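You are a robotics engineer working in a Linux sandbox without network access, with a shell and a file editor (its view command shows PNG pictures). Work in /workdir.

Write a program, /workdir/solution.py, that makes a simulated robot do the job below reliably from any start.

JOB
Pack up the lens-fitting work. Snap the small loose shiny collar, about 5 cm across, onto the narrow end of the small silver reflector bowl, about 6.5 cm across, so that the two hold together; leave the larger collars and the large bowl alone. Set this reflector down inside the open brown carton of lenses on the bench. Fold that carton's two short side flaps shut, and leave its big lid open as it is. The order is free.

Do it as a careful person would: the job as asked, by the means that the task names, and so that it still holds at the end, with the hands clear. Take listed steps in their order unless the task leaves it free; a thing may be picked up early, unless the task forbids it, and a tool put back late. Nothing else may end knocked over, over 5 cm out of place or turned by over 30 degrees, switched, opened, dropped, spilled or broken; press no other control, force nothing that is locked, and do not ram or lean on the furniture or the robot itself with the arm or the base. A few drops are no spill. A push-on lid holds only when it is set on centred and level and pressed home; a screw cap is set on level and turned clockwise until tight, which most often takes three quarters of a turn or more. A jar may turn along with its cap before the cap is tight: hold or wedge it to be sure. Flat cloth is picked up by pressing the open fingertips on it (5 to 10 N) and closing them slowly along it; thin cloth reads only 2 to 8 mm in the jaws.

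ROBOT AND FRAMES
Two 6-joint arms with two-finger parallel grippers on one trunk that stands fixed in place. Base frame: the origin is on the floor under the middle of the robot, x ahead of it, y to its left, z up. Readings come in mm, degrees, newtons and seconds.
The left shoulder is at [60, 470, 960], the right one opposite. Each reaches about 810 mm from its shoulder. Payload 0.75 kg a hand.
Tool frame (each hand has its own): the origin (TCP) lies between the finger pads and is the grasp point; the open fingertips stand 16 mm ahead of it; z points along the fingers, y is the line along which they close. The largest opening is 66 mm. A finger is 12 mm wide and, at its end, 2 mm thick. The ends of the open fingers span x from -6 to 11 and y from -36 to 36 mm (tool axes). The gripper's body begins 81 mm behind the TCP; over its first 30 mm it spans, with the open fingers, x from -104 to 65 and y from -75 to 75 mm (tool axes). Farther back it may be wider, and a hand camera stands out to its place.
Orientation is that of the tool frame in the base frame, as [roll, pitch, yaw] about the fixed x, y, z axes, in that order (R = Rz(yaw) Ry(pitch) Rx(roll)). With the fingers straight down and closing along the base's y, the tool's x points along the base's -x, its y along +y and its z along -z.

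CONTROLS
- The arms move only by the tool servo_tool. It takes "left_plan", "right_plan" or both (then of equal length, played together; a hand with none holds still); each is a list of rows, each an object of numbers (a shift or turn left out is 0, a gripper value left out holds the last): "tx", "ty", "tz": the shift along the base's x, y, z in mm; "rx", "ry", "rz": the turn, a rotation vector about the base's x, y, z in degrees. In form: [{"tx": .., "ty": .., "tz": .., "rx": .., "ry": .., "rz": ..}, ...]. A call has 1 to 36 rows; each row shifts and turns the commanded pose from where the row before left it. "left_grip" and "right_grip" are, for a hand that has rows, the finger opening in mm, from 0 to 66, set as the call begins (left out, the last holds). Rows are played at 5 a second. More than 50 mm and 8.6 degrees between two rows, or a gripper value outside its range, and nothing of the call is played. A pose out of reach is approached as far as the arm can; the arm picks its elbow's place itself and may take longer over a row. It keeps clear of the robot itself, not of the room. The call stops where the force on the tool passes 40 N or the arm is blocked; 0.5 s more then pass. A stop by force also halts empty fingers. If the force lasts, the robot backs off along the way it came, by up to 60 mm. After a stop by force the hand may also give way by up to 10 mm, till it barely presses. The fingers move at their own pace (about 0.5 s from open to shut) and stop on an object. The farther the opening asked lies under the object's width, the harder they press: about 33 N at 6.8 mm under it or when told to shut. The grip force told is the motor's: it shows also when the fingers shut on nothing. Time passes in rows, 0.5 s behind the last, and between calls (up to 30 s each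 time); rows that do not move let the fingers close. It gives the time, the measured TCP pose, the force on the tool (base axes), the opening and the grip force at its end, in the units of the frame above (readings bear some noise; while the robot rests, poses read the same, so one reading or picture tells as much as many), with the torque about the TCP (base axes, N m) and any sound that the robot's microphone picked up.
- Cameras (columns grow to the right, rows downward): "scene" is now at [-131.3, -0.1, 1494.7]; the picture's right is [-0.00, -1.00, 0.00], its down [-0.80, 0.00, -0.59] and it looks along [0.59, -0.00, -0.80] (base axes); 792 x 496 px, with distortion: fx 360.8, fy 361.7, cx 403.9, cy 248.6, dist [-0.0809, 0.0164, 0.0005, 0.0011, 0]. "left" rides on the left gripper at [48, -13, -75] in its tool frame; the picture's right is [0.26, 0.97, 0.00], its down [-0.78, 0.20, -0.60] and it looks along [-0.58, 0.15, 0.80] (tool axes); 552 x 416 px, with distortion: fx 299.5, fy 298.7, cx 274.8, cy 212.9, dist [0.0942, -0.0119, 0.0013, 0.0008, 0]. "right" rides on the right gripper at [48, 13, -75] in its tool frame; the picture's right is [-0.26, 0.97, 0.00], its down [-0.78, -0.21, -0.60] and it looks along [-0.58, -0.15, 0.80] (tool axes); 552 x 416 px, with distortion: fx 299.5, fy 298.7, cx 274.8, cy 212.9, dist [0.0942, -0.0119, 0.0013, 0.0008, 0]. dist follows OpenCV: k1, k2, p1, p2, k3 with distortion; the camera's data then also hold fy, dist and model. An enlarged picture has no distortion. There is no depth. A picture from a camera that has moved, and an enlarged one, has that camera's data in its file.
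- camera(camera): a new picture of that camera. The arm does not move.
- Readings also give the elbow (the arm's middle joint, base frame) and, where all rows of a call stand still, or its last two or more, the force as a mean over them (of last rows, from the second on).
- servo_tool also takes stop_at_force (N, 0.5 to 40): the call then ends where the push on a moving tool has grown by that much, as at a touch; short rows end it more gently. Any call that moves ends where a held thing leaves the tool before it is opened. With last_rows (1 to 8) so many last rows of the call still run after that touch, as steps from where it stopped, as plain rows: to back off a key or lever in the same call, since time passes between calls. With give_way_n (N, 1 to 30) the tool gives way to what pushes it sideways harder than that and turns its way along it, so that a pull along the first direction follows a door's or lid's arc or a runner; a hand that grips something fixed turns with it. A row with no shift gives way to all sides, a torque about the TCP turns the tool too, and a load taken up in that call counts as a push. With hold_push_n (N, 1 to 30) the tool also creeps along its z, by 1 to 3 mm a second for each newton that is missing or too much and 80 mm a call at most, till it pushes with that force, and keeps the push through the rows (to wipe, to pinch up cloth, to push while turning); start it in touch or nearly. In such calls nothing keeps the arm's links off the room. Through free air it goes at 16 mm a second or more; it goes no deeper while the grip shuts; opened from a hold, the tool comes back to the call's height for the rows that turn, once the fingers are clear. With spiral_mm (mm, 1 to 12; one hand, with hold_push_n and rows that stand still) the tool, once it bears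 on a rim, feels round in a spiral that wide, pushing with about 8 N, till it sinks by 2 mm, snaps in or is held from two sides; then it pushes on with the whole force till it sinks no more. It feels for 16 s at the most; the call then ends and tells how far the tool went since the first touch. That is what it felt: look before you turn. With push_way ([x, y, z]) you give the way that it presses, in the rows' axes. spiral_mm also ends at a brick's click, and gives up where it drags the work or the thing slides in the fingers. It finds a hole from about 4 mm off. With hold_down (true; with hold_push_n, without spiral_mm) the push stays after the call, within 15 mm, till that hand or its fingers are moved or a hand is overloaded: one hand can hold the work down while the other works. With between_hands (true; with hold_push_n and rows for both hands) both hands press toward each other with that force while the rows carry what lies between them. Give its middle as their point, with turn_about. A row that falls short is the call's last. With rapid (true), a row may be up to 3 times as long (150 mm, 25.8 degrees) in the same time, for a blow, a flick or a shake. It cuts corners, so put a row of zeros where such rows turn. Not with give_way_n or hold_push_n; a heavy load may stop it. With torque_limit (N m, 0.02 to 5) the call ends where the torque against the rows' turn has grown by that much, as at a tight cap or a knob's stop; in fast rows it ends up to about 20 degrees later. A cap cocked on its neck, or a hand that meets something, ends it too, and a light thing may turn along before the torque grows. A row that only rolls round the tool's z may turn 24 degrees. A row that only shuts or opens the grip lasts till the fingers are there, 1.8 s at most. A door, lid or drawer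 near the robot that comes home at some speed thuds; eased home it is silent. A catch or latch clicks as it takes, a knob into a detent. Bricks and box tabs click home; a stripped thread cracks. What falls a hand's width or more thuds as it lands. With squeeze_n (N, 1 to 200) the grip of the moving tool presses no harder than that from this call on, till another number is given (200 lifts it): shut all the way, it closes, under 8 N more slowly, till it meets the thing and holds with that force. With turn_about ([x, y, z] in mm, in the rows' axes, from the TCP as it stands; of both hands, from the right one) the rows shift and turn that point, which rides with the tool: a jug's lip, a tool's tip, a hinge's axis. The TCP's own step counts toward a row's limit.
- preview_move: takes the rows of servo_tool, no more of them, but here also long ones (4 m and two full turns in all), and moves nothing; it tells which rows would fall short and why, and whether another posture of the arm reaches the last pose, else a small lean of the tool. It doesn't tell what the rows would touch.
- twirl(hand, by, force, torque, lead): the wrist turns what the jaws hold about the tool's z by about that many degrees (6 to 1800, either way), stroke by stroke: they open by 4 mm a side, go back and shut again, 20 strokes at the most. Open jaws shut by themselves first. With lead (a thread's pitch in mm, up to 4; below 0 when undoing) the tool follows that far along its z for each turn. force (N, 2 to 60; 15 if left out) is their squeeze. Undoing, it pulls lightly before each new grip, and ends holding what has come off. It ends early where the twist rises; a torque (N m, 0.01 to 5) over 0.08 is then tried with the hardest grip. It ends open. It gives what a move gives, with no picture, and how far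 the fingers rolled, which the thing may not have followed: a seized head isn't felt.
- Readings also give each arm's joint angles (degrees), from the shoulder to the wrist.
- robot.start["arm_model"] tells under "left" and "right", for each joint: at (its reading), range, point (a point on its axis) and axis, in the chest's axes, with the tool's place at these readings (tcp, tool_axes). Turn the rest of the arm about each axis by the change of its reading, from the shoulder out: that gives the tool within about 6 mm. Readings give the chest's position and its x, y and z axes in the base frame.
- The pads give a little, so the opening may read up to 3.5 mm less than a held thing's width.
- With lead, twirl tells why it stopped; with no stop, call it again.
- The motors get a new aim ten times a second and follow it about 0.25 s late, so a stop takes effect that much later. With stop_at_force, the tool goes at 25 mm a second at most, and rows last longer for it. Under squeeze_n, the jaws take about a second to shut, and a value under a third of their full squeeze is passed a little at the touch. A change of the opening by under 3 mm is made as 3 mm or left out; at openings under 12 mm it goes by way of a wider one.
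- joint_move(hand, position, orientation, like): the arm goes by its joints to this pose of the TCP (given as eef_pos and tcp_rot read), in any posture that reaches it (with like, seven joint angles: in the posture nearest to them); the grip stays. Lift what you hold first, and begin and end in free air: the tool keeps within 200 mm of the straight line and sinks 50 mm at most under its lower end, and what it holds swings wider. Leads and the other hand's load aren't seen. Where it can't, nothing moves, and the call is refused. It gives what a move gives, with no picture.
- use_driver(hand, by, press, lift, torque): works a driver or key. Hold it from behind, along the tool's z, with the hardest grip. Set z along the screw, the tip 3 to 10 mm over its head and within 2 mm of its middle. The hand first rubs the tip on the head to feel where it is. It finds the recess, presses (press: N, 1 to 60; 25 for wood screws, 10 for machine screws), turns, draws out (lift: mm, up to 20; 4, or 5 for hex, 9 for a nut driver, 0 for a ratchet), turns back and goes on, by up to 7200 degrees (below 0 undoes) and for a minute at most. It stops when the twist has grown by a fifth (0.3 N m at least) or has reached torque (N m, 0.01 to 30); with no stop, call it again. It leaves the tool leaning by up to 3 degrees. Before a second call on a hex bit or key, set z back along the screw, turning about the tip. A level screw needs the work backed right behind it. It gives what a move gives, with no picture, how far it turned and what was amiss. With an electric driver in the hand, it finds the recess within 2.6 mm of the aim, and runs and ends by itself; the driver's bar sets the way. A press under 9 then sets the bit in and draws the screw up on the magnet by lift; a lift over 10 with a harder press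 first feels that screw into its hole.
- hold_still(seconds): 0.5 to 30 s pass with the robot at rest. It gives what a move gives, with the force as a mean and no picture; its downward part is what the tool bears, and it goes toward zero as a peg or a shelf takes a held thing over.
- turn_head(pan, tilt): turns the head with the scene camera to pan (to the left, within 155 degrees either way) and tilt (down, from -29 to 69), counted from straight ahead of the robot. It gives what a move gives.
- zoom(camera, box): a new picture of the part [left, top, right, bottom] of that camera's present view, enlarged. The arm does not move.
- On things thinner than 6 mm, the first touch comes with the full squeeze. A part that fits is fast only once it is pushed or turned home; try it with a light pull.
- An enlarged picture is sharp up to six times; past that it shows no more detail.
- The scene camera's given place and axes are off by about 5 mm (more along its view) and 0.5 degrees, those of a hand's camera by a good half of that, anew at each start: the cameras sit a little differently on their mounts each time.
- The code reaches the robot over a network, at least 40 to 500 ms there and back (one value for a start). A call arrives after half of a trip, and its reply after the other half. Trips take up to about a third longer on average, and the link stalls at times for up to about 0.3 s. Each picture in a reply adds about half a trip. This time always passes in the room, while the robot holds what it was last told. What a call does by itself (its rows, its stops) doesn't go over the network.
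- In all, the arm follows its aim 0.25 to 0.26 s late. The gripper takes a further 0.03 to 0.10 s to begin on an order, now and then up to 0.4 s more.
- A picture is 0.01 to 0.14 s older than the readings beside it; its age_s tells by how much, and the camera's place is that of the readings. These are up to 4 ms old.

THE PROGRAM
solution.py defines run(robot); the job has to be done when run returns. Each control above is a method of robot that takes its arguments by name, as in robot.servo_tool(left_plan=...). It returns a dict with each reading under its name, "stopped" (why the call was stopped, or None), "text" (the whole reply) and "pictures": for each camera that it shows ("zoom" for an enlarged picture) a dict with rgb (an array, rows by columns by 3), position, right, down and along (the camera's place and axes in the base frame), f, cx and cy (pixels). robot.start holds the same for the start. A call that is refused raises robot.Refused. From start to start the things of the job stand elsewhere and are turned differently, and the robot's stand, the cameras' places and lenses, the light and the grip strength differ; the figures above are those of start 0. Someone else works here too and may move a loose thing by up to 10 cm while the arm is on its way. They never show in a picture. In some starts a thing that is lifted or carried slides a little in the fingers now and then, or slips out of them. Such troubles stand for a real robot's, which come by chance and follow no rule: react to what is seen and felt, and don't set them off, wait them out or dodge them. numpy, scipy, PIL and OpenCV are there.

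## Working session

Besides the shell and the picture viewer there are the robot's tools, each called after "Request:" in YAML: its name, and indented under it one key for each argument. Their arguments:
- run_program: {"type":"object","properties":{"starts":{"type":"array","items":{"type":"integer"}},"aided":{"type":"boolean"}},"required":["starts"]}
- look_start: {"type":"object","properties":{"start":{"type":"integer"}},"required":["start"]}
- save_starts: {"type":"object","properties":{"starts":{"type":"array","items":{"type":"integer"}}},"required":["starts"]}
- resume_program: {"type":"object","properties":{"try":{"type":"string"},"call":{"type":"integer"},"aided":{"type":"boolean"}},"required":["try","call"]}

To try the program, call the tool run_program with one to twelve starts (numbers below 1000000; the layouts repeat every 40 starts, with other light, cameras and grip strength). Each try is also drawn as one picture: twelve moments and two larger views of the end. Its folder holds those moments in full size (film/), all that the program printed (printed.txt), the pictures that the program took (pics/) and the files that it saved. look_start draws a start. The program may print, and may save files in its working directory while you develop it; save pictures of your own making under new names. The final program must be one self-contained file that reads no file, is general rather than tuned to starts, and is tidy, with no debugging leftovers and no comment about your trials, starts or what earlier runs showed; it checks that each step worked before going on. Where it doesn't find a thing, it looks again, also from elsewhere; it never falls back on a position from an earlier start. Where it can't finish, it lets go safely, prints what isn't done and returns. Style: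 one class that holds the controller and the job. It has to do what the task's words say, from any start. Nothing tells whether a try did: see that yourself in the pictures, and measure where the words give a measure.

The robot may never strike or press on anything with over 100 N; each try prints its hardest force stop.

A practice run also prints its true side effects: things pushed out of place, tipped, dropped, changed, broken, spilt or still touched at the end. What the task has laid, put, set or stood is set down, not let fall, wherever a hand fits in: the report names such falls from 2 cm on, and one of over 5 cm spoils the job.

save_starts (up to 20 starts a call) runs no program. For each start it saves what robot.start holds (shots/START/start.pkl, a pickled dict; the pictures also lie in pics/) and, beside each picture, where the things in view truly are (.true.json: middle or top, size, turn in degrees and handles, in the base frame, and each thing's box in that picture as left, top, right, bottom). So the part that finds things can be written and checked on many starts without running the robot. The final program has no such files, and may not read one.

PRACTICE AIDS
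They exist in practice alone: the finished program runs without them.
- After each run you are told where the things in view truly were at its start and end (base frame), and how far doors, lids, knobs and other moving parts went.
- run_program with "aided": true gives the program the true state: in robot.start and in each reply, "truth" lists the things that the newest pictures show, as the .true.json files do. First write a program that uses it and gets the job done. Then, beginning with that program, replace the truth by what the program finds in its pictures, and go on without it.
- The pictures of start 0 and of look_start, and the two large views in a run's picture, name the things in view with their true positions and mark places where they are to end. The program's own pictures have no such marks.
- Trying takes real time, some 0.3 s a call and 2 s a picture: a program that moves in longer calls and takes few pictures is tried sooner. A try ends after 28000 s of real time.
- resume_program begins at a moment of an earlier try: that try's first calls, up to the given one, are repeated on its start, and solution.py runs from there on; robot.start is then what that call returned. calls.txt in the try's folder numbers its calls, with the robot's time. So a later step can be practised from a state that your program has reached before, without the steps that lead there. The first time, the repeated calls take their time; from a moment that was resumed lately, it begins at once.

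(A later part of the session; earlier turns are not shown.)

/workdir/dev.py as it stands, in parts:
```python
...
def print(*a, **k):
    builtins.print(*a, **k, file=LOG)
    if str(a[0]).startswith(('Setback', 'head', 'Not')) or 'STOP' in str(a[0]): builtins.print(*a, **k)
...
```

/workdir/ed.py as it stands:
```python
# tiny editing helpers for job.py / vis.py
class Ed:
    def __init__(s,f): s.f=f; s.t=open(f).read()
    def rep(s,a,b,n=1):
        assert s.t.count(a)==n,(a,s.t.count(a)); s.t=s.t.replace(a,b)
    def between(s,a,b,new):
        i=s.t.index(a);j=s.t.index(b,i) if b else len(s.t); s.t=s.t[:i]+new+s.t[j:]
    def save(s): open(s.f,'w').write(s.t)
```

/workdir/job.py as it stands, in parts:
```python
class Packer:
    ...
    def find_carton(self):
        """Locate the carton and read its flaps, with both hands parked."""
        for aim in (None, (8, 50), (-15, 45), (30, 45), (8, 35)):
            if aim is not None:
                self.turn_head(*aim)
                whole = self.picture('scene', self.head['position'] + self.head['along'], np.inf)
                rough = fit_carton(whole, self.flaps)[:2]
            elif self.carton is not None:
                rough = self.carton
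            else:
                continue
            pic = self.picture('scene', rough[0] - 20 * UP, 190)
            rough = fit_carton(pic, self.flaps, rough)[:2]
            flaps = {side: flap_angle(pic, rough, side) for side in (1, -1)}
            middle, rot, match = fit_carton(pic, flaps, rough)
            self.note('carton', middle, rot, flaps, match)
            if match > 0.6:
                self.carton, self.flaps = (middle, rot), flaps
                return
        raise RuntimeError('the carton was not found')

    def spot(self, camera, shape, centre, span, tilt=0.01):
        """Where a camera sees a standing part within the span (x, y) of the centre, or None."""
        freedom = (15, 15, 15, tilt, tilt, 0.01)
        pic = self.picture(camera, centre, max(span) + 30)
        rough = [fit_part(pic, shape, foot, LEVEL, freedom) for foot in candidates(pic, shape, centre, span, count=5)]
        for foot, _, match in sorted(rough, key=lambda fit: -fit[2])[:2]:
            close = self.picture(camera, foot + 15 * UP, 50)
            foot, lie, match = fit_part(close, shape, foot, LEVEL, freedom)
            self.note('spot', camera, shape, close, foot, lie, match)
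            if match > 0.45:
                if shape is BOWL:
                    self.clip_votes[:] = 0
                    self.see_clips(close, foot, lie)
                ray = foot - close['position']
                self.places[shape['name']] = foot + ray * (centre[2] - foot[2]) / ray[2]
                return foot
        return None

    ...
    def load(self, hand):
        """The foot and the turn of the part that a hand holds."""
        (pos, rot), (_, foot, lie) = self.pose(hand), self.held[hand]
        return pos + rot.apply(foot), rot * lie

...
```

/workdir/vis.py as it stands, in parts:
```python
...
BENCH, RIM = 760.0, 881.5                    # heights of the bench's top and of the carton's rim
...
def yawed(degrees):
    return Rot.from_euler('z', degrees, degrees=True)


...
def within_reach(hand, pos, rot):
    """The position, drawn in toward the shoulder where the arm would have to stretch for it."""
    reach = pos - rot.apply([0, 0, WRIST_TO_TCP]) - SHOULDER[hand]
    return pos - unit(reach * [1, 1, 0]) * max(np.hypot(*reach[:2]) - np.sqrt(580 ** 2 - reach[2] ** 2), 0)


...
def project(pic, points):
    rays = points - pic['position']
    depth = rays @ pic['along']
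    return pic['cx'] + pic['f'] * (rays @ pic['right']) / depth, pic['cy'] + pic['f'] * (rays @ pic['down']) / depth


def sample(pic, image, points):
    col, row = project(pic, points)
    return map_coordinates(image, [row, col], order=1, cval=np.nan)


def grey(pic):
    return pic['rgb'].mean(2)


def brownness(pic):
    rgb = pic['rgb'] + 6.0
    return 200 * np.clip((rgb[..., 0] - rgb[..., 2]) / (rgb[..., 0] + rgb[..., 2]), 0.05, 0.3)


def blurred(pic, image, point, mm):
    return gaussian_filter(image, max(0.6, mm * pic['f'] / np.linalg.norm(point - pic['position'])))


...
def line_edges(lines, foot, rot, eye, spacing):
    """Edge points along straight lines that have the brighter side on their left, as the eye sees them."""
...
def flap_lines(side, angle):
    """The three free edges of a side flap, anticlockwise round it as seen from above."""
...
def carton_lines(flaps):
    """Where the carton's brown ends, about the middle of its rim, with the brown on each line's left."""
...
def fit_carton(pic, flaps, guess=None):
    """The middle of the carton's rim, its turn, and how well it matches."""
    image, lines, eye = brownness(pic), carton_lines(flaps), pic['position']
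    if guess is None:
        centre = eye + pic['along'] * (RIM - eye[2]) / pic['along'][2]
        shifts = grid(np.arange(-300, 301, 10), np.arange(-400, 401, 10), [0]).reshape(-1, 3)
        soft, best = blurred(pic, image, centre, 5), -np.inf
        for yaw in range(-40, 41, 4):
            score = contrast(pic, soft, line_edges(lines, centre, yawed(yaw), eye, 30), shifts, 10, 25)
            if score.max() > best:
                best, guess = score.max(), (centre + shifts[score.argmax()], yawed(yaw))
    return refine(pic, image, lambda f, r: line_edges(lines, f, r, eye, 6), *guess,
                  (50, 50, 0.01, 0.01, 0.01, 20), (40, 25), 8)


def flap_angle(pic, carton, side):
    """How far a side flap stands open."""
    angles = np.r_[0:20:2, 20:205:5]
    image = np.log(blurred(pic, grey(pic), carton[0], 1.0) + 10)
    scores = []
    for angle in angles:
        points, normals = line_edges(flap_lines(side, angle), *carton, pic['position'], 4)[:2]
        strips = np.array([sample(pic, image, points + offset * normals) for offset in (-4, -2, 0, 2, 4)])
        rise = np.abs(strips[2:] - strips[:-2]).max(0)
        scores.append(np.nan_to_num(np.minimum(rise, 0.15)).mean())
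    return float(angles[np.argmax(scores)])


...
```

```bash
cd /workdir && sed -n 330,710p job.py; cat runs/037_start209/log.txt | head -30
```

```text
        """The foot and the turn of the part that a hand holds."""
        (pos, rot), (_, foot, lie) = self.pose(hand), self.held[hand]
        return pos + rot.apply(foot), rot * lie

    def see_held(self, hand, pic=None):
        """Measure anew how a part lies in the fingers. False if it cannot be made out."""
        shape, (pos, rot), (foot, lie) = self.held[hand][0], self.pose(hand), self.load(hand)
        pic = pic or self.picture(hand, foot + lie.apply([0, 0, 20]), 50)
        foot, lie, match = fit_loose(pic, shape, foot, lie, 12)
        self.note('held', hand, shape, pic, foot, lie, match)
        if match > 0.4:
            self.held[hand] = shape, rot.inv().apply(foot - pos), rot.inv() * lie
        return match > 0.4

    # ---- handling

    def approach(self, hand, shape, foot, rot):
        """Hover over a part and locate it."""
        for _ in range(4):
            self.travel(hand, self.hover_point(shape, foot, rot, 45), rot, foot[2] + 95, 4)
            seen = self.look(hand, shape, foot)
            moved, foot = np.linalg.norm(seen - foot), seen
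            if moved < 8 and np.degrees((self.pose(hand)[1] * rot.inv()).magnitude()) < 3:
                break
        return foot

    def approach_bowl(self, shape, leans, turn, spread):
        """Hover over the bowl, headed at that turn from its clips; gives the hand's heading and lean, or None."""
        for _ in range(3):
            grip = self.plan_grip('left', shape, self.places['bowl'], leans, self.clips + turn, spread)
            if grip is None:
                break
            self.approach('left', shape, self.places['bowl'], tool(*grip))
            if abs(off_line(grip[0], self.clips + turn)) <= spread + 5:
                return grip
        return None

    def pick(self, hand, shape, foot, rot):
        """Close in on a part by sight, grip it, lift it a little and see how it lies in the fingers."""
        foot = self.approach(hand, shape, foot, rot)
        self.move(hand, self.hover_point(shape, foot, rot, 26), rot, 2.5, 10)
        seen = self.look(hand, shape, foot)
        if np.linalg.norm(seen - foot) > 12:
            raise RuntimeError('the %s has been moved' % shape['name'])
        self.move(hand, self.hover_point(shape, seen, rot, 15), rot, 2.5, 8)
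        self.move(hand, self.grip_point(shape, seen, rot), rot, 2, 6)
        self.width = self.fingers(hand, 0, shape['squeeze'])
        self.note('width', self.width)
        if not 44 < self.width < 65:
            raise RuntimeError('the fingers missed the %s' % shape['name'])
        pos, now = self.pose(hand)
        self.held[hand] = shape, now.inv().apply(seen - pos) * [1, 0, 1], now.inv()
        self.origin = self.places.pop(shape['name']), heading_of(rot)
        self.rise(hand, pos[2] + 20, 8)
        if not self.see_held(hand):
            raise RuntimeError('the %s does not lie right in the fingers' % shape['name'])

    def carry(self, hand, foot, heading, height, within=2.5):
        """Bring what the hand holds upright to a place, its foot passing at the height."""
        _, offset, lie = self.held[hand]
        rot = Rot.align_vectors([UP], [lie.apply(UP)])[0]
        rot = yawed(heading - heading_of(rot)) * rot
        pos = foot - rot.apply(offset)
        self.travel(hand, pos, rot, height + pos[2] - foot[2], within)

    def set_down(self, hand, foot, heading, height, doubt=0):
        """Stand what the hand holds at a place. Where the height of what bears it is in doubt, that is felt for."""
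        name = self.held[hand][0]['name']
        for _ in range(2):
            self.carry(hand, foot + 10 * UP, heading, height)
            self.see_held(hand)
            seen, lie = self.load(hand)
            if np.linalg.norm(seen - foot - 10 * UP) < 5 and lie.apply(UP)[2] > np.cos(np.radians(4)):
                break
        if not self.touch_down(hand, seen[2] - foot[2] + doubt - 1.5) and doubt:
            raise RuntimeError('nothing bore the %s where it was to stand' % name)
        self.leave(hand)

    def leave(self, hand):
        """Let go of a part that stands, draw back and see that it stays behind.
        The bowl's cone can wedge in the open fingers; a hard squeeze drives it out."""
        shape, (foot, lie) = self.held[hand][0], self.load(hand)
        self.places[shape['name']] = foot
        self.note('stood', foot)
        for _ in range(3):
            self.release(hand)
            pos, rot = self.pose(hand)
            self.move(hand, pos - rot.apply([0, 0, 20]) + 20 * UP, rot, 10, 8)
            lifted = foot + self.pose(hand)[0] - pos
            match = fit_part(self.picture(hand, lifted + 20 * UP, 50), shape, lifted, lie, (3, 3, 3, 5, 5, 0.01))[2]
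            self.note('clings', shape['name'], match)
            if match < 0.45:
                return
            self.move(hand, pos + 4 * UP, rot, 3, 8)
            self.fingers(hand, 0)
        raise RuntimeError('the %s sticks in the %s hand' % (shape['name'], hand))

    def let_go(self):
        """Put back what a hand holds and open both."""
        for hand in SIDE:
            if hand in self.held:
                foot, heading = self.origin
                self.set_down(hand, foot, heading, foot[2] + 45, 0 if foot[2] < BENCH + 5 else 15)
            if not self.is_open(hand):
                self.release(hand)

    def handiness(self, foot):
        """Positive where the left hand can work upright."""
        span = np.linalg.norm((foot - SHOULDER['left'])[:2])
        return min(540 - span, span - 320, self.carton[1].inv().apply(foot - self.carton[0])[1] - HINGE - 125)

    def free_spot(self, near):
        """A bare piece of bench close to a point, where the left hand can work upright."""
        pic = self.bench_view
        edges = np.hypot(*np.gradient(np.log(blurred(pic, grey(pic), near, 1.5) + 10))) > 0.04
        area = grid(np.arange(-60, 61, 3), np.arange(-60, 61, 3), [0]).reshape(-1, 3)
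        area = area[np.linalg.norm(area, axis=1) < 60]

        def cost(spot):
            clutter = np.nan_to_num(sample(pic, edges.astype(float), spot + area), nan=1).mean()
            return 1e4 * clutter + 5 * max(60 - self.handiness(spot), 0) + np.linalg.norm(spot - near)

        spots = self.at(0, 0, BENCH) + grid(np.arange(0, 161, 10), np.arange(280, 561, 10), [0]).reshape(-1, 3)
        spots = [spot for spot in spots if self.handiness(spot) > 12]
        if not spots:
            raise RuntimeError('there is no room to work within reach')
        return min(spots, key=cost)

    # ---- the job

    def register_head(self):
        """Let head and left hand look at the collar, to bring the head's view into the arms' frame."""
        foot = self.places['collar']
        rot = tool(*(self.plan_grip('left', COLLAR, foot) or (bearing('left', foot), 40)))
        self.travel('left', self.hover_point(COLLAR, foot, rot, 50), rot, 960, 5)
        felt = self.look('left', COLLAR, foot)
        self.park('left')
        seen = self.spot('scene', COLLAR, foot, (3, 3))
        if seen is None:
            raise RuntimeError('the collar has been moved')
        self.head_shift += felt - seen
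        self.registered = True

    def fold(self, hand):
        """Lift a flap from below with the shut fingers laid flat, follow its arc and press it lightly home."""
        side = SIDE[hand]
        heading = self.carton[1].as_euler('xyz', degrees=True)[2] + (-12 if side > 0 else 90)

        def stance(angle):
            rot = tool(heading, np.interp(angle, [0, 180, 205, 230], [40, 78, 78, 64]))
            radius, arc = np.interp(angle, [195, 230], [62, 92]), np.radians(angle)
            tip = self.at(-38, side * (HINGE - radius * np.cos(arc)), RIM + radius * np.sin(arc))
            return tip - rot.apply(FINGERTIP), rot

        self.fingers(hand, 0, 5)
        start = min(self.flaps[side] + 35, 230)
        behind, rot = stance(start)
        run_up = yawed(heading).apply([65 if start > 150 else 0, 0, 0])
        self.travel(hand, behind - run_up, rot, 1000 if start < 170 else 970, 5)
        self.move(hand, behind, rot, 5, 15)
        for angle in np.linspace(start, 22, int(start / 20) + 1)[1:]:
            self.step(hand, *stance(angle), 10)
        self.touch_down(hand, 35)
        self.park(hand)
        self.find_carton()
        if self.flaps[side] > FLAP_SHUT:
            raise RuntimeError('the %s flap is not shut' % hand)

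    def bring_near(self, shape):
        """Move a part to where the left hand can work on it upright, with its clips in line with the arm.
        The bowl's sloping wall gives a poor hold, so it is taken by its clips where the hand can get at them."""
        name = shape['name']
        spot = self.free_spot(self.places[name])
        grip = self.approach_bowl(BOWL_BY_CLIPS, range(0, 31, 5), 90, 5) if shape is BOWL else None
        if grip:
            shape = BOWL_BY_CLIPS
        else:
            line = self.clips if shape is REFLECTOR else None
            grip = (self.plan_grip('left', shape, self.places[name], LEANS, line)
                    or self.plan_grip('left', shape, self.places[name], (45, 50, 55), line, stretch=25))
        if grip is None:
            raise RuntimeError('the %s is out of reach' % name)
        path = np.linspace(self.places[name], spot, 20)
        self.pick('left', shape, path[0], tool(*grip))
        line = grip[0] + bearing('left', spot) - self.clips
        heading = (self.plan_grip('left', shape, spot, [grip[1]], line) or grip)[0]
        self.note('bring', shape['pad'], grip, heading, spot)
        free = all(np.linalg.norm(path - place, axis=1).min() > 85 for place in self.places.values())
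        self.set_down('left', spot, heading, BENCH + (20 if free else 45))
        self.clips += heading - grip[0]

    def line_up(self, bowl):
        """Lower the held collar beside the bowl's clips and slide it in between them, steering by the picture."""
        across = yawed(self.clips).apply([0, 1, 0])
        for aside, height, within in ((16, 36, 2), (16, 30, 1.5), (7, 29.5, 2.5), (0, 29, 0.7)):
            for _ in range(8):
                bowl, foot = self.see_pair(bowl)
                error = bowl + aside * across + height * UP - foot
                self.note('   err', aside, height, yawed(-self.clips).apply(error))
                if max(np.linalg.norm(error[:2]), abs(error[2]) / 2) < within:
                    break
                pos, rot = self.pose('left')
                self.step('left', pos + error, rot, 4)
            else:
                raise RuntimeError('the collar could not be centred over the bowl')
        return bowl

    def see_pair(self, bowl):
        """The places of the bowl and of the collar held over it, from one picture."""
        pic = self.picture('left', bowl + 30 * UP, 48)
        if not self.see_held('left', pic):
            raise RuntimeError('the collar does not lie right in the fingers')
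        freedom, cover = (4, 4, 0.02, 0.01, 0.01, 0.01), self.cover('left')
        fits = [fit_part(pic, BOWL, bowl, LEVEL, freedom, cover)]
        if fits[0][2] < 0.6:
            fits += [fit_part(pic, BOWL, guess, LEVEL, freedom, cover)
                     for guess in candidates(pic, BOWL, bowl, (18, 18), cover=cover)]
        bowl, _, match = max(fits, key=lambda fit: fit[2])
        self.note('steer', 'left', BOWL, pic, bowl, LEVEL, match)
        if match < 0.5:
            raise RuntimeError('the bowl has been moved')
        return bowl, self.load('left')[0]

    def press_home(self):
        """Push the collar straight down till it is heard to snap, or as hard as the arm will, and ease off."""
        start, rot = self.pose('left')
        self.step('left', start - 2 * UP, rot, 2)
        lag = np.zeros(3)
        while 'snap' not in str(self.state.get('heard')) and lag[2] > -50:
            lag += self.sink('left', start)
            self.note('   press', self.pose('left')[0] - start, self.state['left_contact_force'])
            if self.state['stopped']:
                return
        self.ease_off('left', lag)

    def bowl_follows(self):
        """Lift the collar a little and see whether the bowl hangs on it."""
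        self.rise('left', self.pose('left')[0][2] + 18, 5)
        pic = self.picture('left', self.load('left')[0], 58)
        self.see_held('left', pic)
        foot, lie = self.load('left')
        match = fit_part(pic, BOWL, foot - lie.apply(SEAT * UP), lie, (2, 2, 1, 1, 1, 0.01), self.cover('left'))[2]
        self.note('pull', match)
        return match > 0.5

    def assemble(self):
        """Snap the collar onto the bowl, or first move the one that the left hand cannot work on upright."""
        for shape in (BOWL, COLLAR):
            if not self.survey(shape):
                raise RuntimeError('the %s was not found' % shape['name'])
        bowl, collar = self.places['bowl'], self.places['collar']
        if self.plan_grip('left', COLLAR, collar, [0]) is None:
            return self.bring_near(COLLAR)
        grip = self.approach_bowl(BOWL, [0], 0, 15) if self.handiness(bowl) > 0 else None
        if grip is None:
            return self.bring_near(BOWL)
        bowl, heading = self.places['bowl'], grip[0]
        reach = self.plan_grip('left', COLLAR, collar, [0], heading) or (bearing('left', collar), 0)
        self.note('assemble', heading, reach)
        at_bowl = self.skew['left'], self.shift['left']
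        self.pick('left', COLLAR, collar, tool(*reach))
        self.skew['left'], self.shift['left'] = at_bowl
        self.carry('left', bowl + yawed(self.clips).apply([0, 16, 48]), heading, BENCH + 48)
        for _ in range(3):
            bowl = self.line_up(bowl)
            self.press_home()
            if self.bowl_follows():
                _, foot, lie = self.held['left']
                self.held['left'] = REFLECTOR, foot - lie.apply(SEAT * UP), lie
                self.snapped, self.places, self.origin = True, {}, (bowl, heading)
                return self.set_down('left', bowl, heading, 0)
        raise RuntimeError('the collar did not snap on')

    def hand_over(self, foot):
        """Stand the reflector on the shut left flap, turned so that both hands' fingers miss its clips."""
        if self.flaps[1] > FLAP_SHUT:
            return self.fold('left')
        shelf = self.at(-15, HINGE - FLAP + 32, RIM + 1)
        left, right = self.plan_grip('left', REFLECTOR, shelf), self.plan_grip('right', REFLECTOR, shelf)
        if not (left and right):
            raise RuntimeError('the flap is out of reach')
        offset = off_line(left[0], right[0]) / 2
        grip = self.plan_grip('left', REFLECTOR, foot, [left[1]], self.clips + offset, 15)
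        self.note('plan', left, right, offset, grip)
        if grip is None:
            return self.bring_near(REFLECTOR)
        self.pick('left', REFLECTOR, foot, tool(*grip))
        self.set_down('left', shelf, left[0], RIM + 25, 15)
        self.clips = left[0] - off_line(grip[0], self.clips)

    def stow(self, foot):
        """Take the reflector off the flap with the right hand and stand it on the lenses."""
        grip = (self.plan_grip('right', REFLECTOR, foot, line=self.clips, spread=50)
                or self.plan_grip('right', REFLECTOR, foot))
        if grip is None:
            raise RuntimeError("the reflector is out of the right hand's reach")
        rot, lean = tool(*grip), grip[1]
        self.travel('right', self.hover_point(REFLECTOR, foot, rot, 50), rot, 1000, 4)
        self.shift['right'] = self.shift['right'] + foot - self.look('right', REFLECTOR, foot)
        self.pick('right', REFLECTOR, foot, rot)
        options = [(self.at(u, v, BENCH + 28), heading) for u in range(-20, 31, 5) for v in range(-60, -9, 10)
                   for heading in range(-40, 141, 10)]

        def merit(option):
            rot = tool(option[1], lean)
            pos = self.grip_point(REFLECTOR, option[0], rot)
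            return min(self.clearance(pos, rot, 'right'), comfort('right', pos, rot))

        spot, heading = max(options, key=merit)
        self.note('stow', self.carton[1].inv().apply(spot - self.carton[0]), heading, lean, merit((spot, heading)))
        self.over_carton = True
        self.set_down('right', spot + 18 * UP, heading, RIM + 25, 50)

    def pack(self):
        """Find the reflector and bring it one stage nearer to its place in the carton."""
        shelf, inside = self.at(0, HINGE - FLAP / 2, RIM + 1), self.at(15, -20, BENCH + 33)
        if self.spot('scene', REFLECTOR, shelf, (60, 50), 4) is not None:
            self.stow(self.places['reflector'])
        elif self.over_carton and self.spot('scene', PACKED, inside, (50, 80), 4) is not None:
            self.stowed = True
        elif self.survey(REFLECTOR):
            self.hand_over(self.places['reflector'])
        elif self.over_carton:
            print('The reflector was left in the carton, but it cannot be made out there.')
            self.stowed = True
        else:
            raise RuntimeError('the reflector was not found')

    def advance(self):
        """Look at how things stand and take the next step. True when nothing is left to do."""
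        self.let_go()
        self.park('left')
        self.park('right')
        self.find_carton()
        beside = self.at(60, 360, BENCH)
        if not (self.registered or self.snapped) and self.spot('scene', COLLAR, beside, (220, 220)) is not None:
            self.register_head()
        elif self.snapped and not self.stowed:
            self.pack()
        elif self.flaps[1] > FLAP_SHUT:
            self.fold('left')
        elif not self.snapped:
            self.assemble()
        elif self.flaps[-1] > FLAP_SHUT:
            self.fold('right')
        else:
            return True
        return False

    def give_up(self):
        """Leave nothing in the hands, draw them back and say what is left to do."""
        for hand in SIDE:
            try:
                if hand in self.held:
                    self.touch_down(hand, 200)
                self.release(hand)
                self.park(hand)
            except (RuntimeError, self.robot.Refused) as setback:
                print('Setback:', setback)
        steps = {'snap the collar onto the bowl': self.snapped, 'set the reflector in the carton': self.stowed,
                 'shut the left flap': self.flaps[1] <= FLAP_SHUT, 'shut the right flap': self.flaps[-1] <= FLAP_SHUT}
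        print('Not done:', '; '.join(step for step, done in steps.items() if not done))

    def note(self, *args):
        pass

    def run(self):
        setbacks = 0
        for _ in range(MOST_STEPS):
            try:
                if self.advance():
                    return
            except (RuntimeError, self.robot.Refused) as setback:
                print('Setback:', setback)
                setbacks += 1
                if setbacks == MOST_SETBACKS:
                    break
        self.give_up()
#8 carton [403.3 -56.1 881.5] -8.9 {1: 14.0, -1: 195.0} 0.58 | l [193.4] r [196.1]
#12 carton [405.8 -60.2 881.5] -9.1 {1: 14.0, -1: 195.0} 0.59 | l [193.4] r [196.1]
#16 carton [404.1 -63.3 881.5] -9.0 {1: 195.0, -1: 200.0} 0.60 | l [193.4] r [196.1]
#20 carton [972.2 470.4 881.5] -2.2 {1: 195.0, -1: 195.0} 0.22 | l [193.4] r [196.1]
Setback: the carton was not found
#24 carton [403.2 -56.1 881.5] -8.9 {1: 14.0, -1: 195.0} 0.58 | l [193.4] r [196.1]
#28 carton [405.8 -60.2 881.5] -9.1 {1: 6.0, -1: 195.0} 0.59 | l [193.4] r [196.1]
#32 carton [402.9 -64.2 881.5] -9.6 {1: 195.0, -1: 200.0} 0.59 | l [193.4] r [196.1]
#36 carton [1051.8  310.2  881.5] 5.5 {1: 200.0, -1: 190.0} 0.19 | l [193.4] r [196.1]
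Setback: the carton was not found
#40 carton [403.3 -56.1 881.5] -8.9 {1: 10.0, -1: 195.0} 0.58 | l [193.4] r [196.1]
#44 carton [405.9 -60.2 881.5] -9.1 {1: 14.0, -1: 195.0} 0.59 | l [193.4] r [196.1]
#48 carton [402.9 -64.1 881.5] -9.5 {1: 195.0, -1: 200.0} 0.58 | l [193.4] r [196.1]
#52 carton [1050.5  454.5  881.5] 9.5 {1: 180.0, -1: 20.0} 0.16 | l [193.4] r [196.1]
Setback: the carton was not found
#56 carton [403.3 -56.  881.5] -8.9 {1: 14.0, -1: 195.0} 0.59 | l [193.4] r [196.1]
#60 carton [405.8 -60.2 881.5] -9.1 {1: 10.0, -1: 195.0} 0.59 | l [193.4] r [196.1]
#64 carton [403.1 -64.2 881.5] -9.5 {1: 195.0, -1: 200.0} 0.60 | l [193.4] r [196.1]
#68 carton [1044.5  438.6  881.5] 3.4 {1: 180.0, -1: 200.0} 0.18 | l [193.4] r [196.1]
Setback: the carton was not found
#72 carton [403.3 -56.1 881.5] -8.9 {1: 8.0, -1: 195.0} 0.58 | l [193.4] r [196.1]
#76 carton [406.  -60.2 881.5] -9.1 {1: 6.0, -1: 195.0} 0.56 | l [193.4] r [196.1]
#80 carton [402.9 -64.3 881.5] -9.6 {1: 195.0, -1: 200.0} 0.57 | l [193.4] r [196.1]
#84 carton [1051.7  458.3  881.5] 9.7 {1: 175.0, -1: 200.0} 0.19 | l [193.4] r [196.1]
Setback: the carton was not found
Not done: snap the collar onto the bowl; set the reflector in the carton; shut the left flap; shut the right flap
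head [0. 0. 0.] flaps {1: 195.0, -1: 195.0} skew [array([0., 0., 0.]), array([0., 0., 0.])] {'left': array([0., 0., 0.]), 'right': array([0., 0., 0.])}
```

```bash
cd /workdir && cat > cv1.py <<'E'
import pickle,sys,numpy as np,cv2
from vis import *
def draw(pic,img,lines,foot,rot,col):
    pts=line_edges(lines,foot,rot,pic['position'],6)[0]
    c,r=project(pic,pts)
    for a,b in zip(c,r): cv2.circle(img,(int(round(a)),int(round(b))),1,col,-1)
outs=[]
for f in sys.argv[1:]:
    pic=pickle.load(open(f,'rb'))
    flaps={1:195,-1:195}
    m,r,ma=fit_carton(pic,flaps,(np.array([406,-62,RIM]),yawed(-10)))
    print(f,m,ma,pic['rgb'].shape,pic['rgb'].reshape(-1,3).mean(0),[flap_angle(pic,(m,r),s) for s in (1,-1)])
    a=pic['rgb'].copy(); b=brownness(pic); b=np.repeat((b*4).astype(np.uint8)[...,None],3,2).copy()
    draw(pic,a,carton_lines(flaps),m,r,(255,0,0)); draw(pic,b,carton_lines(flaps),m,r,(255,0,0))
    outs.append(np.hstack([a,b]))
cv2.imwrite('v/cv1.png',np.vstack(outs)[...,::-1])
E
python3 cv1.py runs/037_start209/h008_r190.pkl runs/037_start235/h008_r190.pkl
```

```text
runs/037_start209/h008_r190.pkl [400.57422628 -68.32480842 881.49997521] 0.5345641032996412 (498, 792, 3) [129.5615619  120.20401049 103.8232881 ] [195.0, 8.0]
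runs/037_start235/h008_r190.pkl [403.09305524 -59.3671342  881.4998044 ] 0.7518402667856794 (498, 792, 3) [104.04289126 103.8603581   93.48405491] [195.0, 195.0]
```

View /workdir/v/cv1.png

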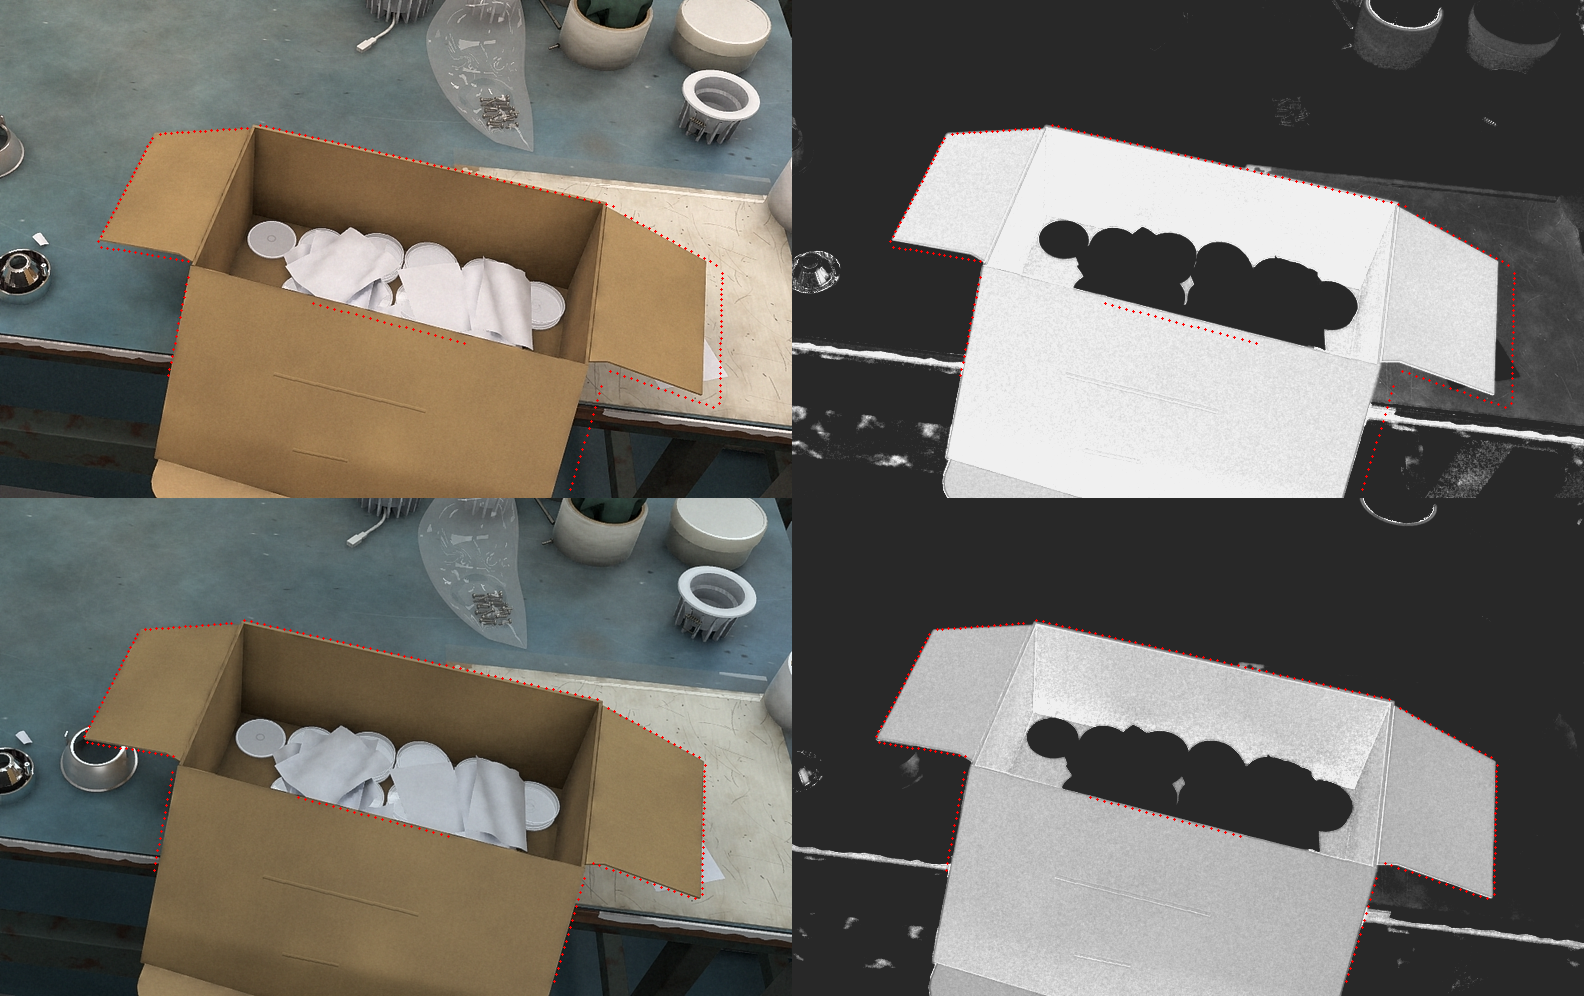

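```bash
cd /workdir && cp vis.py vis_v3.py && cp job.py job_v3.py && cat > e4.py <<'E'
from ed import Ed
e=Ed('vis.py')
e.rep("(50, 50, 0.01, 0.01, 0.01, 20), (40, 25), 8)","(50, 50, 30, 0.01, 0.01, 20), (40, 25), 8)")
e.rep('''def sample(pic, image, points):''','''def at_height(pic, point, height):
    """The place at that height which the picture shows where it shows the point."""
    ray = point - pic['position']
    return point + ray * (height - point[2]) / ray[2]


def sample(pic, image, points):''')
e.rep("centre = eye + pic['along'] * (RIM - eye[2]) / pic['along'][2]","centre = at_height(pic, eye + pic['along'], RIM)")
e.save()
e=Ed('job.py')
e.rep("self.carton, self.flaps = (middle, rot), flaps","self.carton, self.flaps = (at_height(pic, middle, RIM), rot), flaps")
e.rep('''                ray = foot - close['position']
                self.places[shape['name']] = foot + ray * (centre[2] - foot[2]) / ray[2]
''','''                self.places[shape['name']] = at_height(close, foot, centre[2])
''')
e.save()
E
python3 e4.py; ls runs/*/h*_r190.pkl | wc -l; ls -d runs/*/ | sed 's/_start.*//' | sort | uniq -c | tail -20; python3 - <<'E'
import pickle
p=pickle.load(open('runs/037_start235/h008_r190.pkl','rb'))
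for k,v in p['truth'].items(): print(k,{a:b for a,b in v.items() if a in('centre','middle','yaw','now','size')})
E
nproc
```

```text
613
      1 runs/018
      4 runs/019
      1 runs/020
      4 runs/021
      1 runs/022
      1 runs/023
      6 runs/024
      1 runs/025
      8 runs/026
     12 runs/027
      2 runs/028
      1 runs/029
      3 runs/030
     12 runs/031
      1 runs/032
      1 runs/033
      1 runs/034
      4 runs/035
      4 runs/036
     12 runs/037
reflector bowl {'centre': [442.0, 182.0, 776.0], 'size': [69.0, 66.0, 33.0], 'yaw': -95.0}
right dust flap {'centre': [378.0, -255.0, 870.0], 'now': 196.1}
left dust flap {'centre': [445.0, 121.0, 869.0], 'now': 193.4}
lens carton lid {'centre': [280.0, -44.0, 819.0], 'now': 232.2}
lens carton {'centre': [412.0, -68.0, 820.0], 'size': [300.0, 168.0, 118.0], 'yaw': -100.0}
right direction switch {'centre': [454.0, -418.0, 1143.0], 'now': -0.0}
electric screwdriver {'centre': [476.0, -405.0, 1085.0], 'size': [45.0, 45.0, 255.0], 'yaw': -60.0}
right torque collar {'centre': [475.0, -405.0, 971.0], 'now': 60.0}
right driver bit {'centre': [474.0, -405.0, 917.0], 'now': -0.0}
reflector collar {'centre': [410.0, 260.0, 774.0], 'size': [53.0, 53.0, 28.0], 'yaw': -90.0}
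2
```

```bash
cd /workdir && cat > cv2.py <<'E'
import pickle,sys,glob,numpy as np
import vis, vis_v3
from multiprocessing import Pool
from vis import *
def one(f):
    pic=pickle.load(open(f,'rb')); T=pic['truth']
    if 'lens carton' not in T: return None
    c=np.array(T['lens carton']['centre']); c[2]=RIM
    tf={1:T['left dust flap']['now'],-1:T['right dust flap']['now']}
    if abs(project(pic,c)[0]-396)>150: return None
    out=[]
    for V in (vis_v3,vis):
        fl={s:(195. if tf[s]>90 or np.random.default_rng(len(f)).random()<.3 else 0.) for s in tf}
        r=V.fit_carton(pic,fl,(c+[-6,6,0],yawed(-10)))[:2]
        fl={s:V.flap_angle(pic,r,s) for s in (1,-1)}
        m,r,ma=V.fit_carton(pic,fl,r)
        out.append(np.r_[(at_height(pic,m,RIM)-c)[:2],m[2]-RIM,r.as_rotvec(degrees=True)[2]-(T['lens carton']['yaw']+90),ma,fl[1]-tf[1],fl[-1]-tf[-1]])
    return f,np.array(out)
if __name__=='__main__':
    fs=sorted(glob.glob('runs/02[4-9]*/h*_r190.pkl')+glob.glob('runs/03*/h*_r190.pkl'))
    with Pool(2) as P: R=[r for r in P.map(one,fs) if r]
    pickle.dump(R,open('v/cv2.pkl','wb'))
    np.set_printoptions(precision=2,suppress=True,linewidth=170)
    A=np.array([r[1] for r in R]); print(A.shape)
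    for i in (0,1):
        print(np.percentile(A[:,i],[0,1,5,50,95,99,100],axis=0))
    for f,o in R:
        if o[1,4]<.72 or abs(o[1,5:]).max()>9: print(f,o[0],o[1])
E
time python3 cv2.py
```

```text
(484, 2, 7)
[[ -20.15  -12.71   -0.     -0.76    0.54 -187.4  -188.1 ]
 [ -11.22   -7.64   -0.     -0.71    0.58 -181.4    -3.36]
 [  -6.54   -6.37   -0.     -0.44    0.67    0.     -2.5 ]
 [  -0.97   -1.9    -0.      0.2     0.91    1.6    -1.9 ]
 [   3.18    3.41    0.      0.86    0.95    4.      2.  ]
 [   6.5     9.65    0.      1.1     0.96    4.34    4.  ]
 [   8.98   16.7     0.      1.53    0.97    6.6     4.  ]]
[[ -18.64  -12.83  -18.56   -0.74    0.84 -181.4    -2.8 ]
 [ -10.49   -7.38  -18.39   -0.72    0.87    0.     -2.6 ]
 [  -6.36   -6.26   -9.29   -0.45    0.89    0.     -2.4 ]
 [  -1.04   -1.98   -1.12    0.19    0.94    1.6    -1.9 ]
 [   3.18    3.29    4.45    0.78    0.97    4.      2.  ]
 [   6.48    8.12    6.67    0.96    0.99    6.      4.  ]
 [   8.92   13.21    9.63    1.21    0.99    6.      4.  ]]
runs/037_start212/h023_r190.pkl [-0.81 -0.85  0.    0.38  0.83  1.6  -1.1 ] [  -1.24   -3.14   -1.33    0.17    0.84 -181.4    -1.1 ]
real	3m9.795s
user	4m18.426s
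sys	0m14.527s
```

```bash
cd /workdir && cat > cv3.py <<'E'
import pickle,sys,glob,numpy as np
from multiprocessing import Pool
from vis import *
R=dict(pickle.load(open('v/cv2.pkl','rb')))
angles = np.r_[0:20:2, 20:205:5]
def scores(pic,carton,side,mode):
    if mode==0: layers=[np.log(blurred(pic, grey(pic), carton[0], 1.0) + 10)]
    else: layers=[np.log(blurred(pic, l, carton[0], 1.0) + 10) for l in np.moveaxis(pic['rgb'].astype(float),2,0)]
    S=[]
    for angle in angles:
        points, normals = line_edges(flap_lines(side, angle), *carton, pic['position'], 4)[:2]
        strips = np.array([[sample(pic, image, points + offset * normals) for offset in (-4, -2, 0, 2, 4)] for image in layers])
        rise = np.abs(strips[:,2:] - strips[:,:-2]).max((0,1))
        S.append(np.nan_to_num(np.minimum(rise, 0.15)).mean())
    return np.array(S)
def one(f):
    pic=pickle.load(open(f,'rb')); T=pic['truth']
    c=np.array(T['lens carton']['centre']); c[2]=RIM
    tf={1:T['left dust flap']['now'],-1:T['right dust flap']['now']}
    o=R[f][1]; m=c+[o[0],o[1],0]; m=at_height(pic,m,RIM+o[2]); r=yawed(o[3]+T['lens carton']['yaw']+90)
    return f,tf,{(s,mode):scores(pic,(m,r),s,mode) for s in tf for mode in (0,1)}
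if __name__=='__main__':
    with Pool(2) as P: Q=P.map(one,list(R))
    pickle.dump(Q,open('v/cv3.pkl','wb'))
    for mode in (0,1):
      for s in (1,-1):
        for op in (True,False):
            L=[]
            for f,tf,S in Q:
                if (tf[s]>90)!=op: continue
                near=np.abs(angles-tf[s])<=8.1; far=np.abs(angles-tf[s])>25
                L.append((S[s,mode][near].max()-S[s,mode][far].max(),S[s,mode][near].max(),S[s,mode][far].max(),f))
            L.sort(); print(mode,s,op,len(L),[('%.3f %.3f %.3f'%l[:3],l[3][5:22]) for l in L[:3]],'med %.3f'%L[len(L)//2][0])
E
time python3 cv3.py
```

```text
0 1 True 105 [('0.001 0.086 0.085', '037_start212/h023'), ('0.004 0.093 0.090', '037_start212/h007'), ('0.009 0.099 0.090', '027_start62/h007_')] med 0.029
0 1 False 379 [('0.051 0.149 0.098', '030_start46/h075_'), ('0.059 0.150 0.091', '036_start156/h300'), ('0.059 0.146 0.087', '037_start202/h226')] med 0.067
0 -1 True 401 [('0.046 0.150 0.104', '037_start201/h277'), ('0.046 0.150 0.104', '027_start60/h285_'), ('0.046 0.150 0.104', '037_start214/h277')] med 0.058
0 -1 False 83 [('0.071 0.149 0.078', '026_start8/h312_r'), ('0.073 0.142 0.069', '026_start5/h348_r'), ('0.073 0.150 0.077', '026_start8/h310_r')] med 0.086
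1 1 True 105 [('0.048 0.150 0.102', '037_start214/h006'), ('0.048 0.150 0.102', '027_start58/h008_'), ('0.049 0.150 0.101', '037_start222/h008')] med 0.057
1 1 False 379 [('0.048 0.150 0.102', '030_start46/h075_'), ('0.056 0.150 0.094', '036_start156/h300'), ('0.057 0.150 0.093', '036_start156/h302')] med 0.063
1 -1 True 401 [('0.041 0.150 0.109', '027_start58/h270_'), ('0.043 0.150 0.107', '027_start60/h285_'), ('0.043 0.150 0.107', '037_start214/h283')] med 0.055
1 -1 False 83 [('0.051 0.150 0.099', '027_start51/h377_'), ('0.053 0.150 0.097', '037_start202/h323'), ('0.053 0.150 0.097', '036_start157/h305')] med 0.058
real	1m29.595s
user	2m0.511s
sys	0m11.781s
```

```bash
cd /workdir && cat > e4.py <<'E'
from ed import Ed
e=Ed('vis.py')
e.rep('''    image = np.log(blurred(pic, grey(pic), carton[0], 1.0) + 10)
    scores = []''','''    layers = [np.log(blurred(pic, layer, carton[0], 1.0) + 10) for layer in np.moveaxis(pic['rgb'] * 1.0, 2, 0)]
    scores = []''')
e.rep('''        strips = np.array([sample(pic, image, points + offset * normals) for offset in (-4, -2, 0, 2, 4)])
        rise = np.abs(strips[2:] - strips[:-2]).max(0)
''','''        probes = points + np.linspace(-4, 4, 5)[:, None, None] * normals
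        strips = np.array([sample(pic, layer, probes) for layer in layers])
        rise = np.abs(strips[:, 2:] - strips[:, :-2]).max((0, 1))
''')
e.save()
E
python3 e4.py; cat > cv4.py <<'E'
import pickle,numpy as np
from vis import *
for f in ['runs/037_start212/h023_r190.pkl','runs/037_start209/h008_r190.pkl','runs/037_start209/h012_r190.pkl','runs/037_start209/h016_r190.pkl','runs/037_start214/h283_r190.pkl']:
    pic=pickle.load(open(f,'rb')); T=pic['truth']
    r=fit_carton(pic,{1:195,-1:195},(np.r_[T['lens carton']['centre'][:2],RIM],yawed(-10)))
    print(r[0],r[2],[flap_angle(pic,r[:2],s) for s in (1,-1)])
E
python3 cv4.py; cat sm.py; python3 - <<'E'
import glob,re,collections,numpy as np
D=collections.defaultdict(list)
for f in sorted(glob.glob('/workdir/runs/03[67]*/log.txt')+glob.glob('/workdir/runs/02[67]*/log.txt')):
    for l in open(f):
        m=re.search(r'(spot|look|held|steer) (\w+) .* (\d\.\d\d) \|',l)
        if m: D[m[1],m[2]].append((float(m[3]),f[14:26])); continue
        m=re.search(r'(mount|pull|clings \w+) .*?(\d\.\d+)$',l.strip())
        if m: D[m[1],''].append((float(m[2]),f[14:26]))
for k,v in sorted(D.items()):
    v.sort(); print(k,len(v),v[:6],'p10',v[len(v)//10][0],'med',v[len(v)//2][0],'max',v[-1])
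E
```

```text
[407.40313068 -67.23958216 885.62298026] 0.9133097812407873 [195.0, 195.0]
[421.23873086 -65.29991046 862.98608514] 0.8739106608445111 [195.0, 195.0]
[423.12950255 -68.11830977 863.44594829] 0.8901839888241299 [195.0, 195.0]
[419.41820734 -62.65605587 865.60985324] 0.9168483100106433 [195.0, 195.0]
[462.10519969 -68.68997866 877.21980948] 0.7188853119310443 [0.0, 195.0]
# short summary of runs: sm.py 024*
import sys,glob,re
for d in sorted(sum((glob.glob('runs/'+a) for a in sys.argv[1:]),[])):
    print('==',d[5:]);L=open(d+'/log.txt').read().split('\n');out=[];errs=0;press=[]
    for l in L:
        if '   err' in l: errs+=1;last=l[l.index('['):]
        elif '   press' in l: press.append(l[l.index('['):])
        elif ' pull ' in l: out.append('steers %d last %s; press n=%d %s pull %s'%(errs,last,len(press),press[-1] if press else '',l.split()[-1]));errs=0;press=[]
        elif re.search('Setback|Not done|STOP',l): out.append(l.strip()[:70])
        elif re.search(r' (bring|plan|stow|assemble|width) ',l): out.append(re.sub(r'\s+',' ',l)[:80])
        elif 'stood' in l: out.append(re.sub(r'\s+',' ',l)[-110:])
    lows=[m.group(1)+':'+m.group(2) for l in L for m in [re.search(r'(\d+ (?:look|held|steer|spot) \w+) .*\] (0\.\d\d) \|',l)] if m and float(m.group(2))<.55]
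    print('\n'.join(out));print('low:',lows[:12]);print('carton:',[re.search(r'\{.*\} \d\.\d\d',l).group() for l in L if ' carton ' in l and '{' in l][-4:])
('clings bowl', '') 13 [(0.12, '037_start206'), (0.12, '037_start238'), (0.13, '036_start146'), (0.13, '036_start156'), (0.14, '036_start152'), (0.14, '037_start233')] p10 0.12 med 0.15 max (0.21, '037_start235')
('clings reflector', '') 45 [(0.16, '037_start214'), (0.16, '037_start216'), (0.17, '036_start152'), (0.17, '037_start201'), (0.18, '036_start146'), (0.18, '036_start156')] p10 0.18 med 0.22 max (0.37, '037_start233')
('held', 'bowl') 58 [(0.46, '026_start5/l'), (0.5, '037_start206'), (0.52, '026_start5/l'), (0.53, '037_start206'), (0.54, '026_start8/l'), (0.57, '027_start63/')] p10 0.57 med 0.68 max (0.81, '027_start57/')
('held', 'collar') 453 [(0.52, '037_start238'), (0.58, '026_start5/l'), (0.59, '027_start60/'), (0.59, '027_start63/'), (0.59, '037_start201'), (0.59, '037_start238')] p10 0.64 med 0.69 max (0.75, '036_start152')
('held', 'reflector') 175 [(0.55, '026_start3/l'), (0.55, '027_start50/'), (0.55, '037_start203'), (0.56, '026_start27/'), (0.56, '026_start5/l'), (0.56, '027_start58/')] p10 0.6 med 0.66 max (0.76, '037_start206')
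('look', 'bowl') 124 [(0.08, '026_start8/l'), (0.09, '027_start51/'), (0.09, '027_start54/'), (0.09, '037_start206'), (0.1, '026_start27/'), (0.1, '036_start152')] p10 0.63 med 0.73 max (0.87, '027_start53/')
('look', 'collar') 105 [(0.48, '037_start235'), (0.49, '037_start238'), (0.53, '037_start238'), (0.58, '026_start5/l'), (0.59, '026_start5/l'), (0.6, '026_start5/l')] p10 0.61 med 0.73 max (0.83, '037_start203')
('look', 'reflector') 177 [(0.55, '027_start60/'), (0.57, '027_start60/'), (0.58, '026_start5/l'), (0.58, '027_start60/'), (0.58, '037_start216'), (0.58, '037_start233')] p10 0.62 med 0.71 max (0.84, '026_start9/l')
('mount', '') 71 [(0.7, '027_start53/'), (0.76, '027_start61/'), (0.77, '027_start51/'), (0.79, '026_start8/l'), (0.8, '027_start50/'), (0.8, '037_start202')] p10 0.82 med 0.91 max (0.96, '037_start233')
('pull', '') 35 [(0.68, '037_start203'), (0.7, '037_start201'), (0.71, '026_start5/l'), (0.72, '027_start55/'), (0.73, '037_start238'), (0.75, '037_start212')] p10 0.72 med 0.84 max (0.94, '036_start156')
('spot', 'bowl') 73 [(0.61, '037_start206'), (0.68, '027_start50/'), (0.68, '037_start233'), (0.69, '036_start146'), (0.7, '026_start3/l'), (0.7, '036_start146')] p10 0.71 med 0.74 max (0.79, '037_start212')
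('spot', 'collar') 143 [(0.61, '026_start27/'), (0.62, '026_start27/'), (0.62, '026_start27/'), (0.62, '026_start27/'), (0.63, '026_start27/'), (0.63, '027_start57/')] p10 0.64 med 0.67 max (0.71, '036_start156')
('spot', 'reflector') 104 [(0.32, '026_start3/l'), (0.36, '026_start25/'), (0.39, '026_start3/l'), (0.4, '026_start25/'), (0.43, '026_start9/l'), (0.49, '026_start7/l')] p10 0.64 med 0.7 max (0.75, '027_start63/')
('steer', 'bowl') 383 [(0.62, '037_start238'), (0.63, '037_start238'), (0.63, '037_start238'), (0.64, '037_start201'), (0.64, '037_start238'), (0.65, '037_start201')] p10 0.75 med 0.85 max (1.04, '037_start222')
```

```bash
cd /workdir && grep -h "look collar" runs/037_start235/log.txt runs/037_start238/log.txt; cat show.py | head -30; python3 show.py v/s.png 3 runs/037_start235/*look_collar.pkl runs/037_start238/*look_collar.pkl
```

```text
#14 2 look collar [417.3 256.5 749.8] [-0.3 -4.1] 0.48 | collar [[410.0, 260.0, 774.0], -90.0, 0]
#115 15 look collar [410.5 260.5 760.1] [0.5 0.5] 0.67 | collar [[410.0, 260.0, 774.0], -90.0, 0]
#117 16 look collar [410.9 259.8 759.9] [-0.   0.1] 0.68 | collar [[410.0, 260.0, 774.0], -90.0, 0]
#17 2 look collar [459.1 255.7 760.4] [-2.6  0.3] 0.60 | collar [[460.0, 260.0, 774.0], -90.0, 0]
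#117 13 look collar [459.2 259.6 759.9] [1.5 0.7] 0.53 | collar [[460.0, 260.0, 774.0], -90.0, 0]
#120 14 look collar [459.7 258.  758.9] [-0.2  1.1] 0.49 | collar [[460.0, 260.0, 774.0], -90.0, 0]
# usage: show.py out cols files...   draws saved look/held/steer pictures with fitted rings
import sys,pickle,cv2
from vis import *
SH={'bowl':BOWL,'collar':COLLAR,'reflector':REFLECTOR}
ims=[]
for f in sys.argv[3:]:
    p=pickle.load(open(f,'rb'));im=np.ascontiguousarray(p['rgb'][...,::-1]).copy()
    if 'fit' in p:
        F,R,m=p['fit'];pts=ring_edges(SH[p["shape"]],F,Rot.from_rotvec(R),p["position"],spacing=4)[0]
        for c,r in zip(*project(p,pts)): cv2.circle(im,(int(round(c)),int(round(r))),1,(0,0,255),-1)
        cv2.putText(im,'%.2f'%m,(5,40),0,.6,(0,255,0),2)
    k=min(552/im.shape[1],416/im.shape[0]);im=cv2.resize(im,None,fx=k,fy=k,interpolation=cv2.INTER_AREA)[:416,:552];im=np.pad(im,((0,416-im.shape[0]),(0,552-im.shape[1]),(0,0)))
    cv2.putText(im,f.split('/')[-1][:-4],(5,18),0,.6,(0,255,0),2);ims.append(im)
c=int(sys.argv[2]);ims+=[ims[0]*0]*(-len(ims)%c)
cv2.imwrite(sys.argv[1],np.vstack([np.hstack(ims[i:i+c]) for i in range(0,len(ims),c)]))Traceback (most recent call last):
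  File "/workdir/show.py", line 10, in <module>
    for c,r in zip(*project(p,pts)): cv2.circle(im,(int(round(c)),int(round(r))),1,(0,0,255),-1)
                                     ^^^^^^^^^^
AttributeError: module 'cv2' has no attribute 'circle'
```

View /workdir/v/s.png

```text
The path /workdir/v/s.png does not exist. Please provide a valid path.
```

```bash
cd /workdir && for i in 1 2 3 4; do mv cv$i.py ct$i.py; done; rm -rf __pycache__/cv*; python3 show.py v/s.png 3 runs/037_start235/*look_collar.pkl runs/037_start238/*look_collar.pkl
```

```text
(no output)
```

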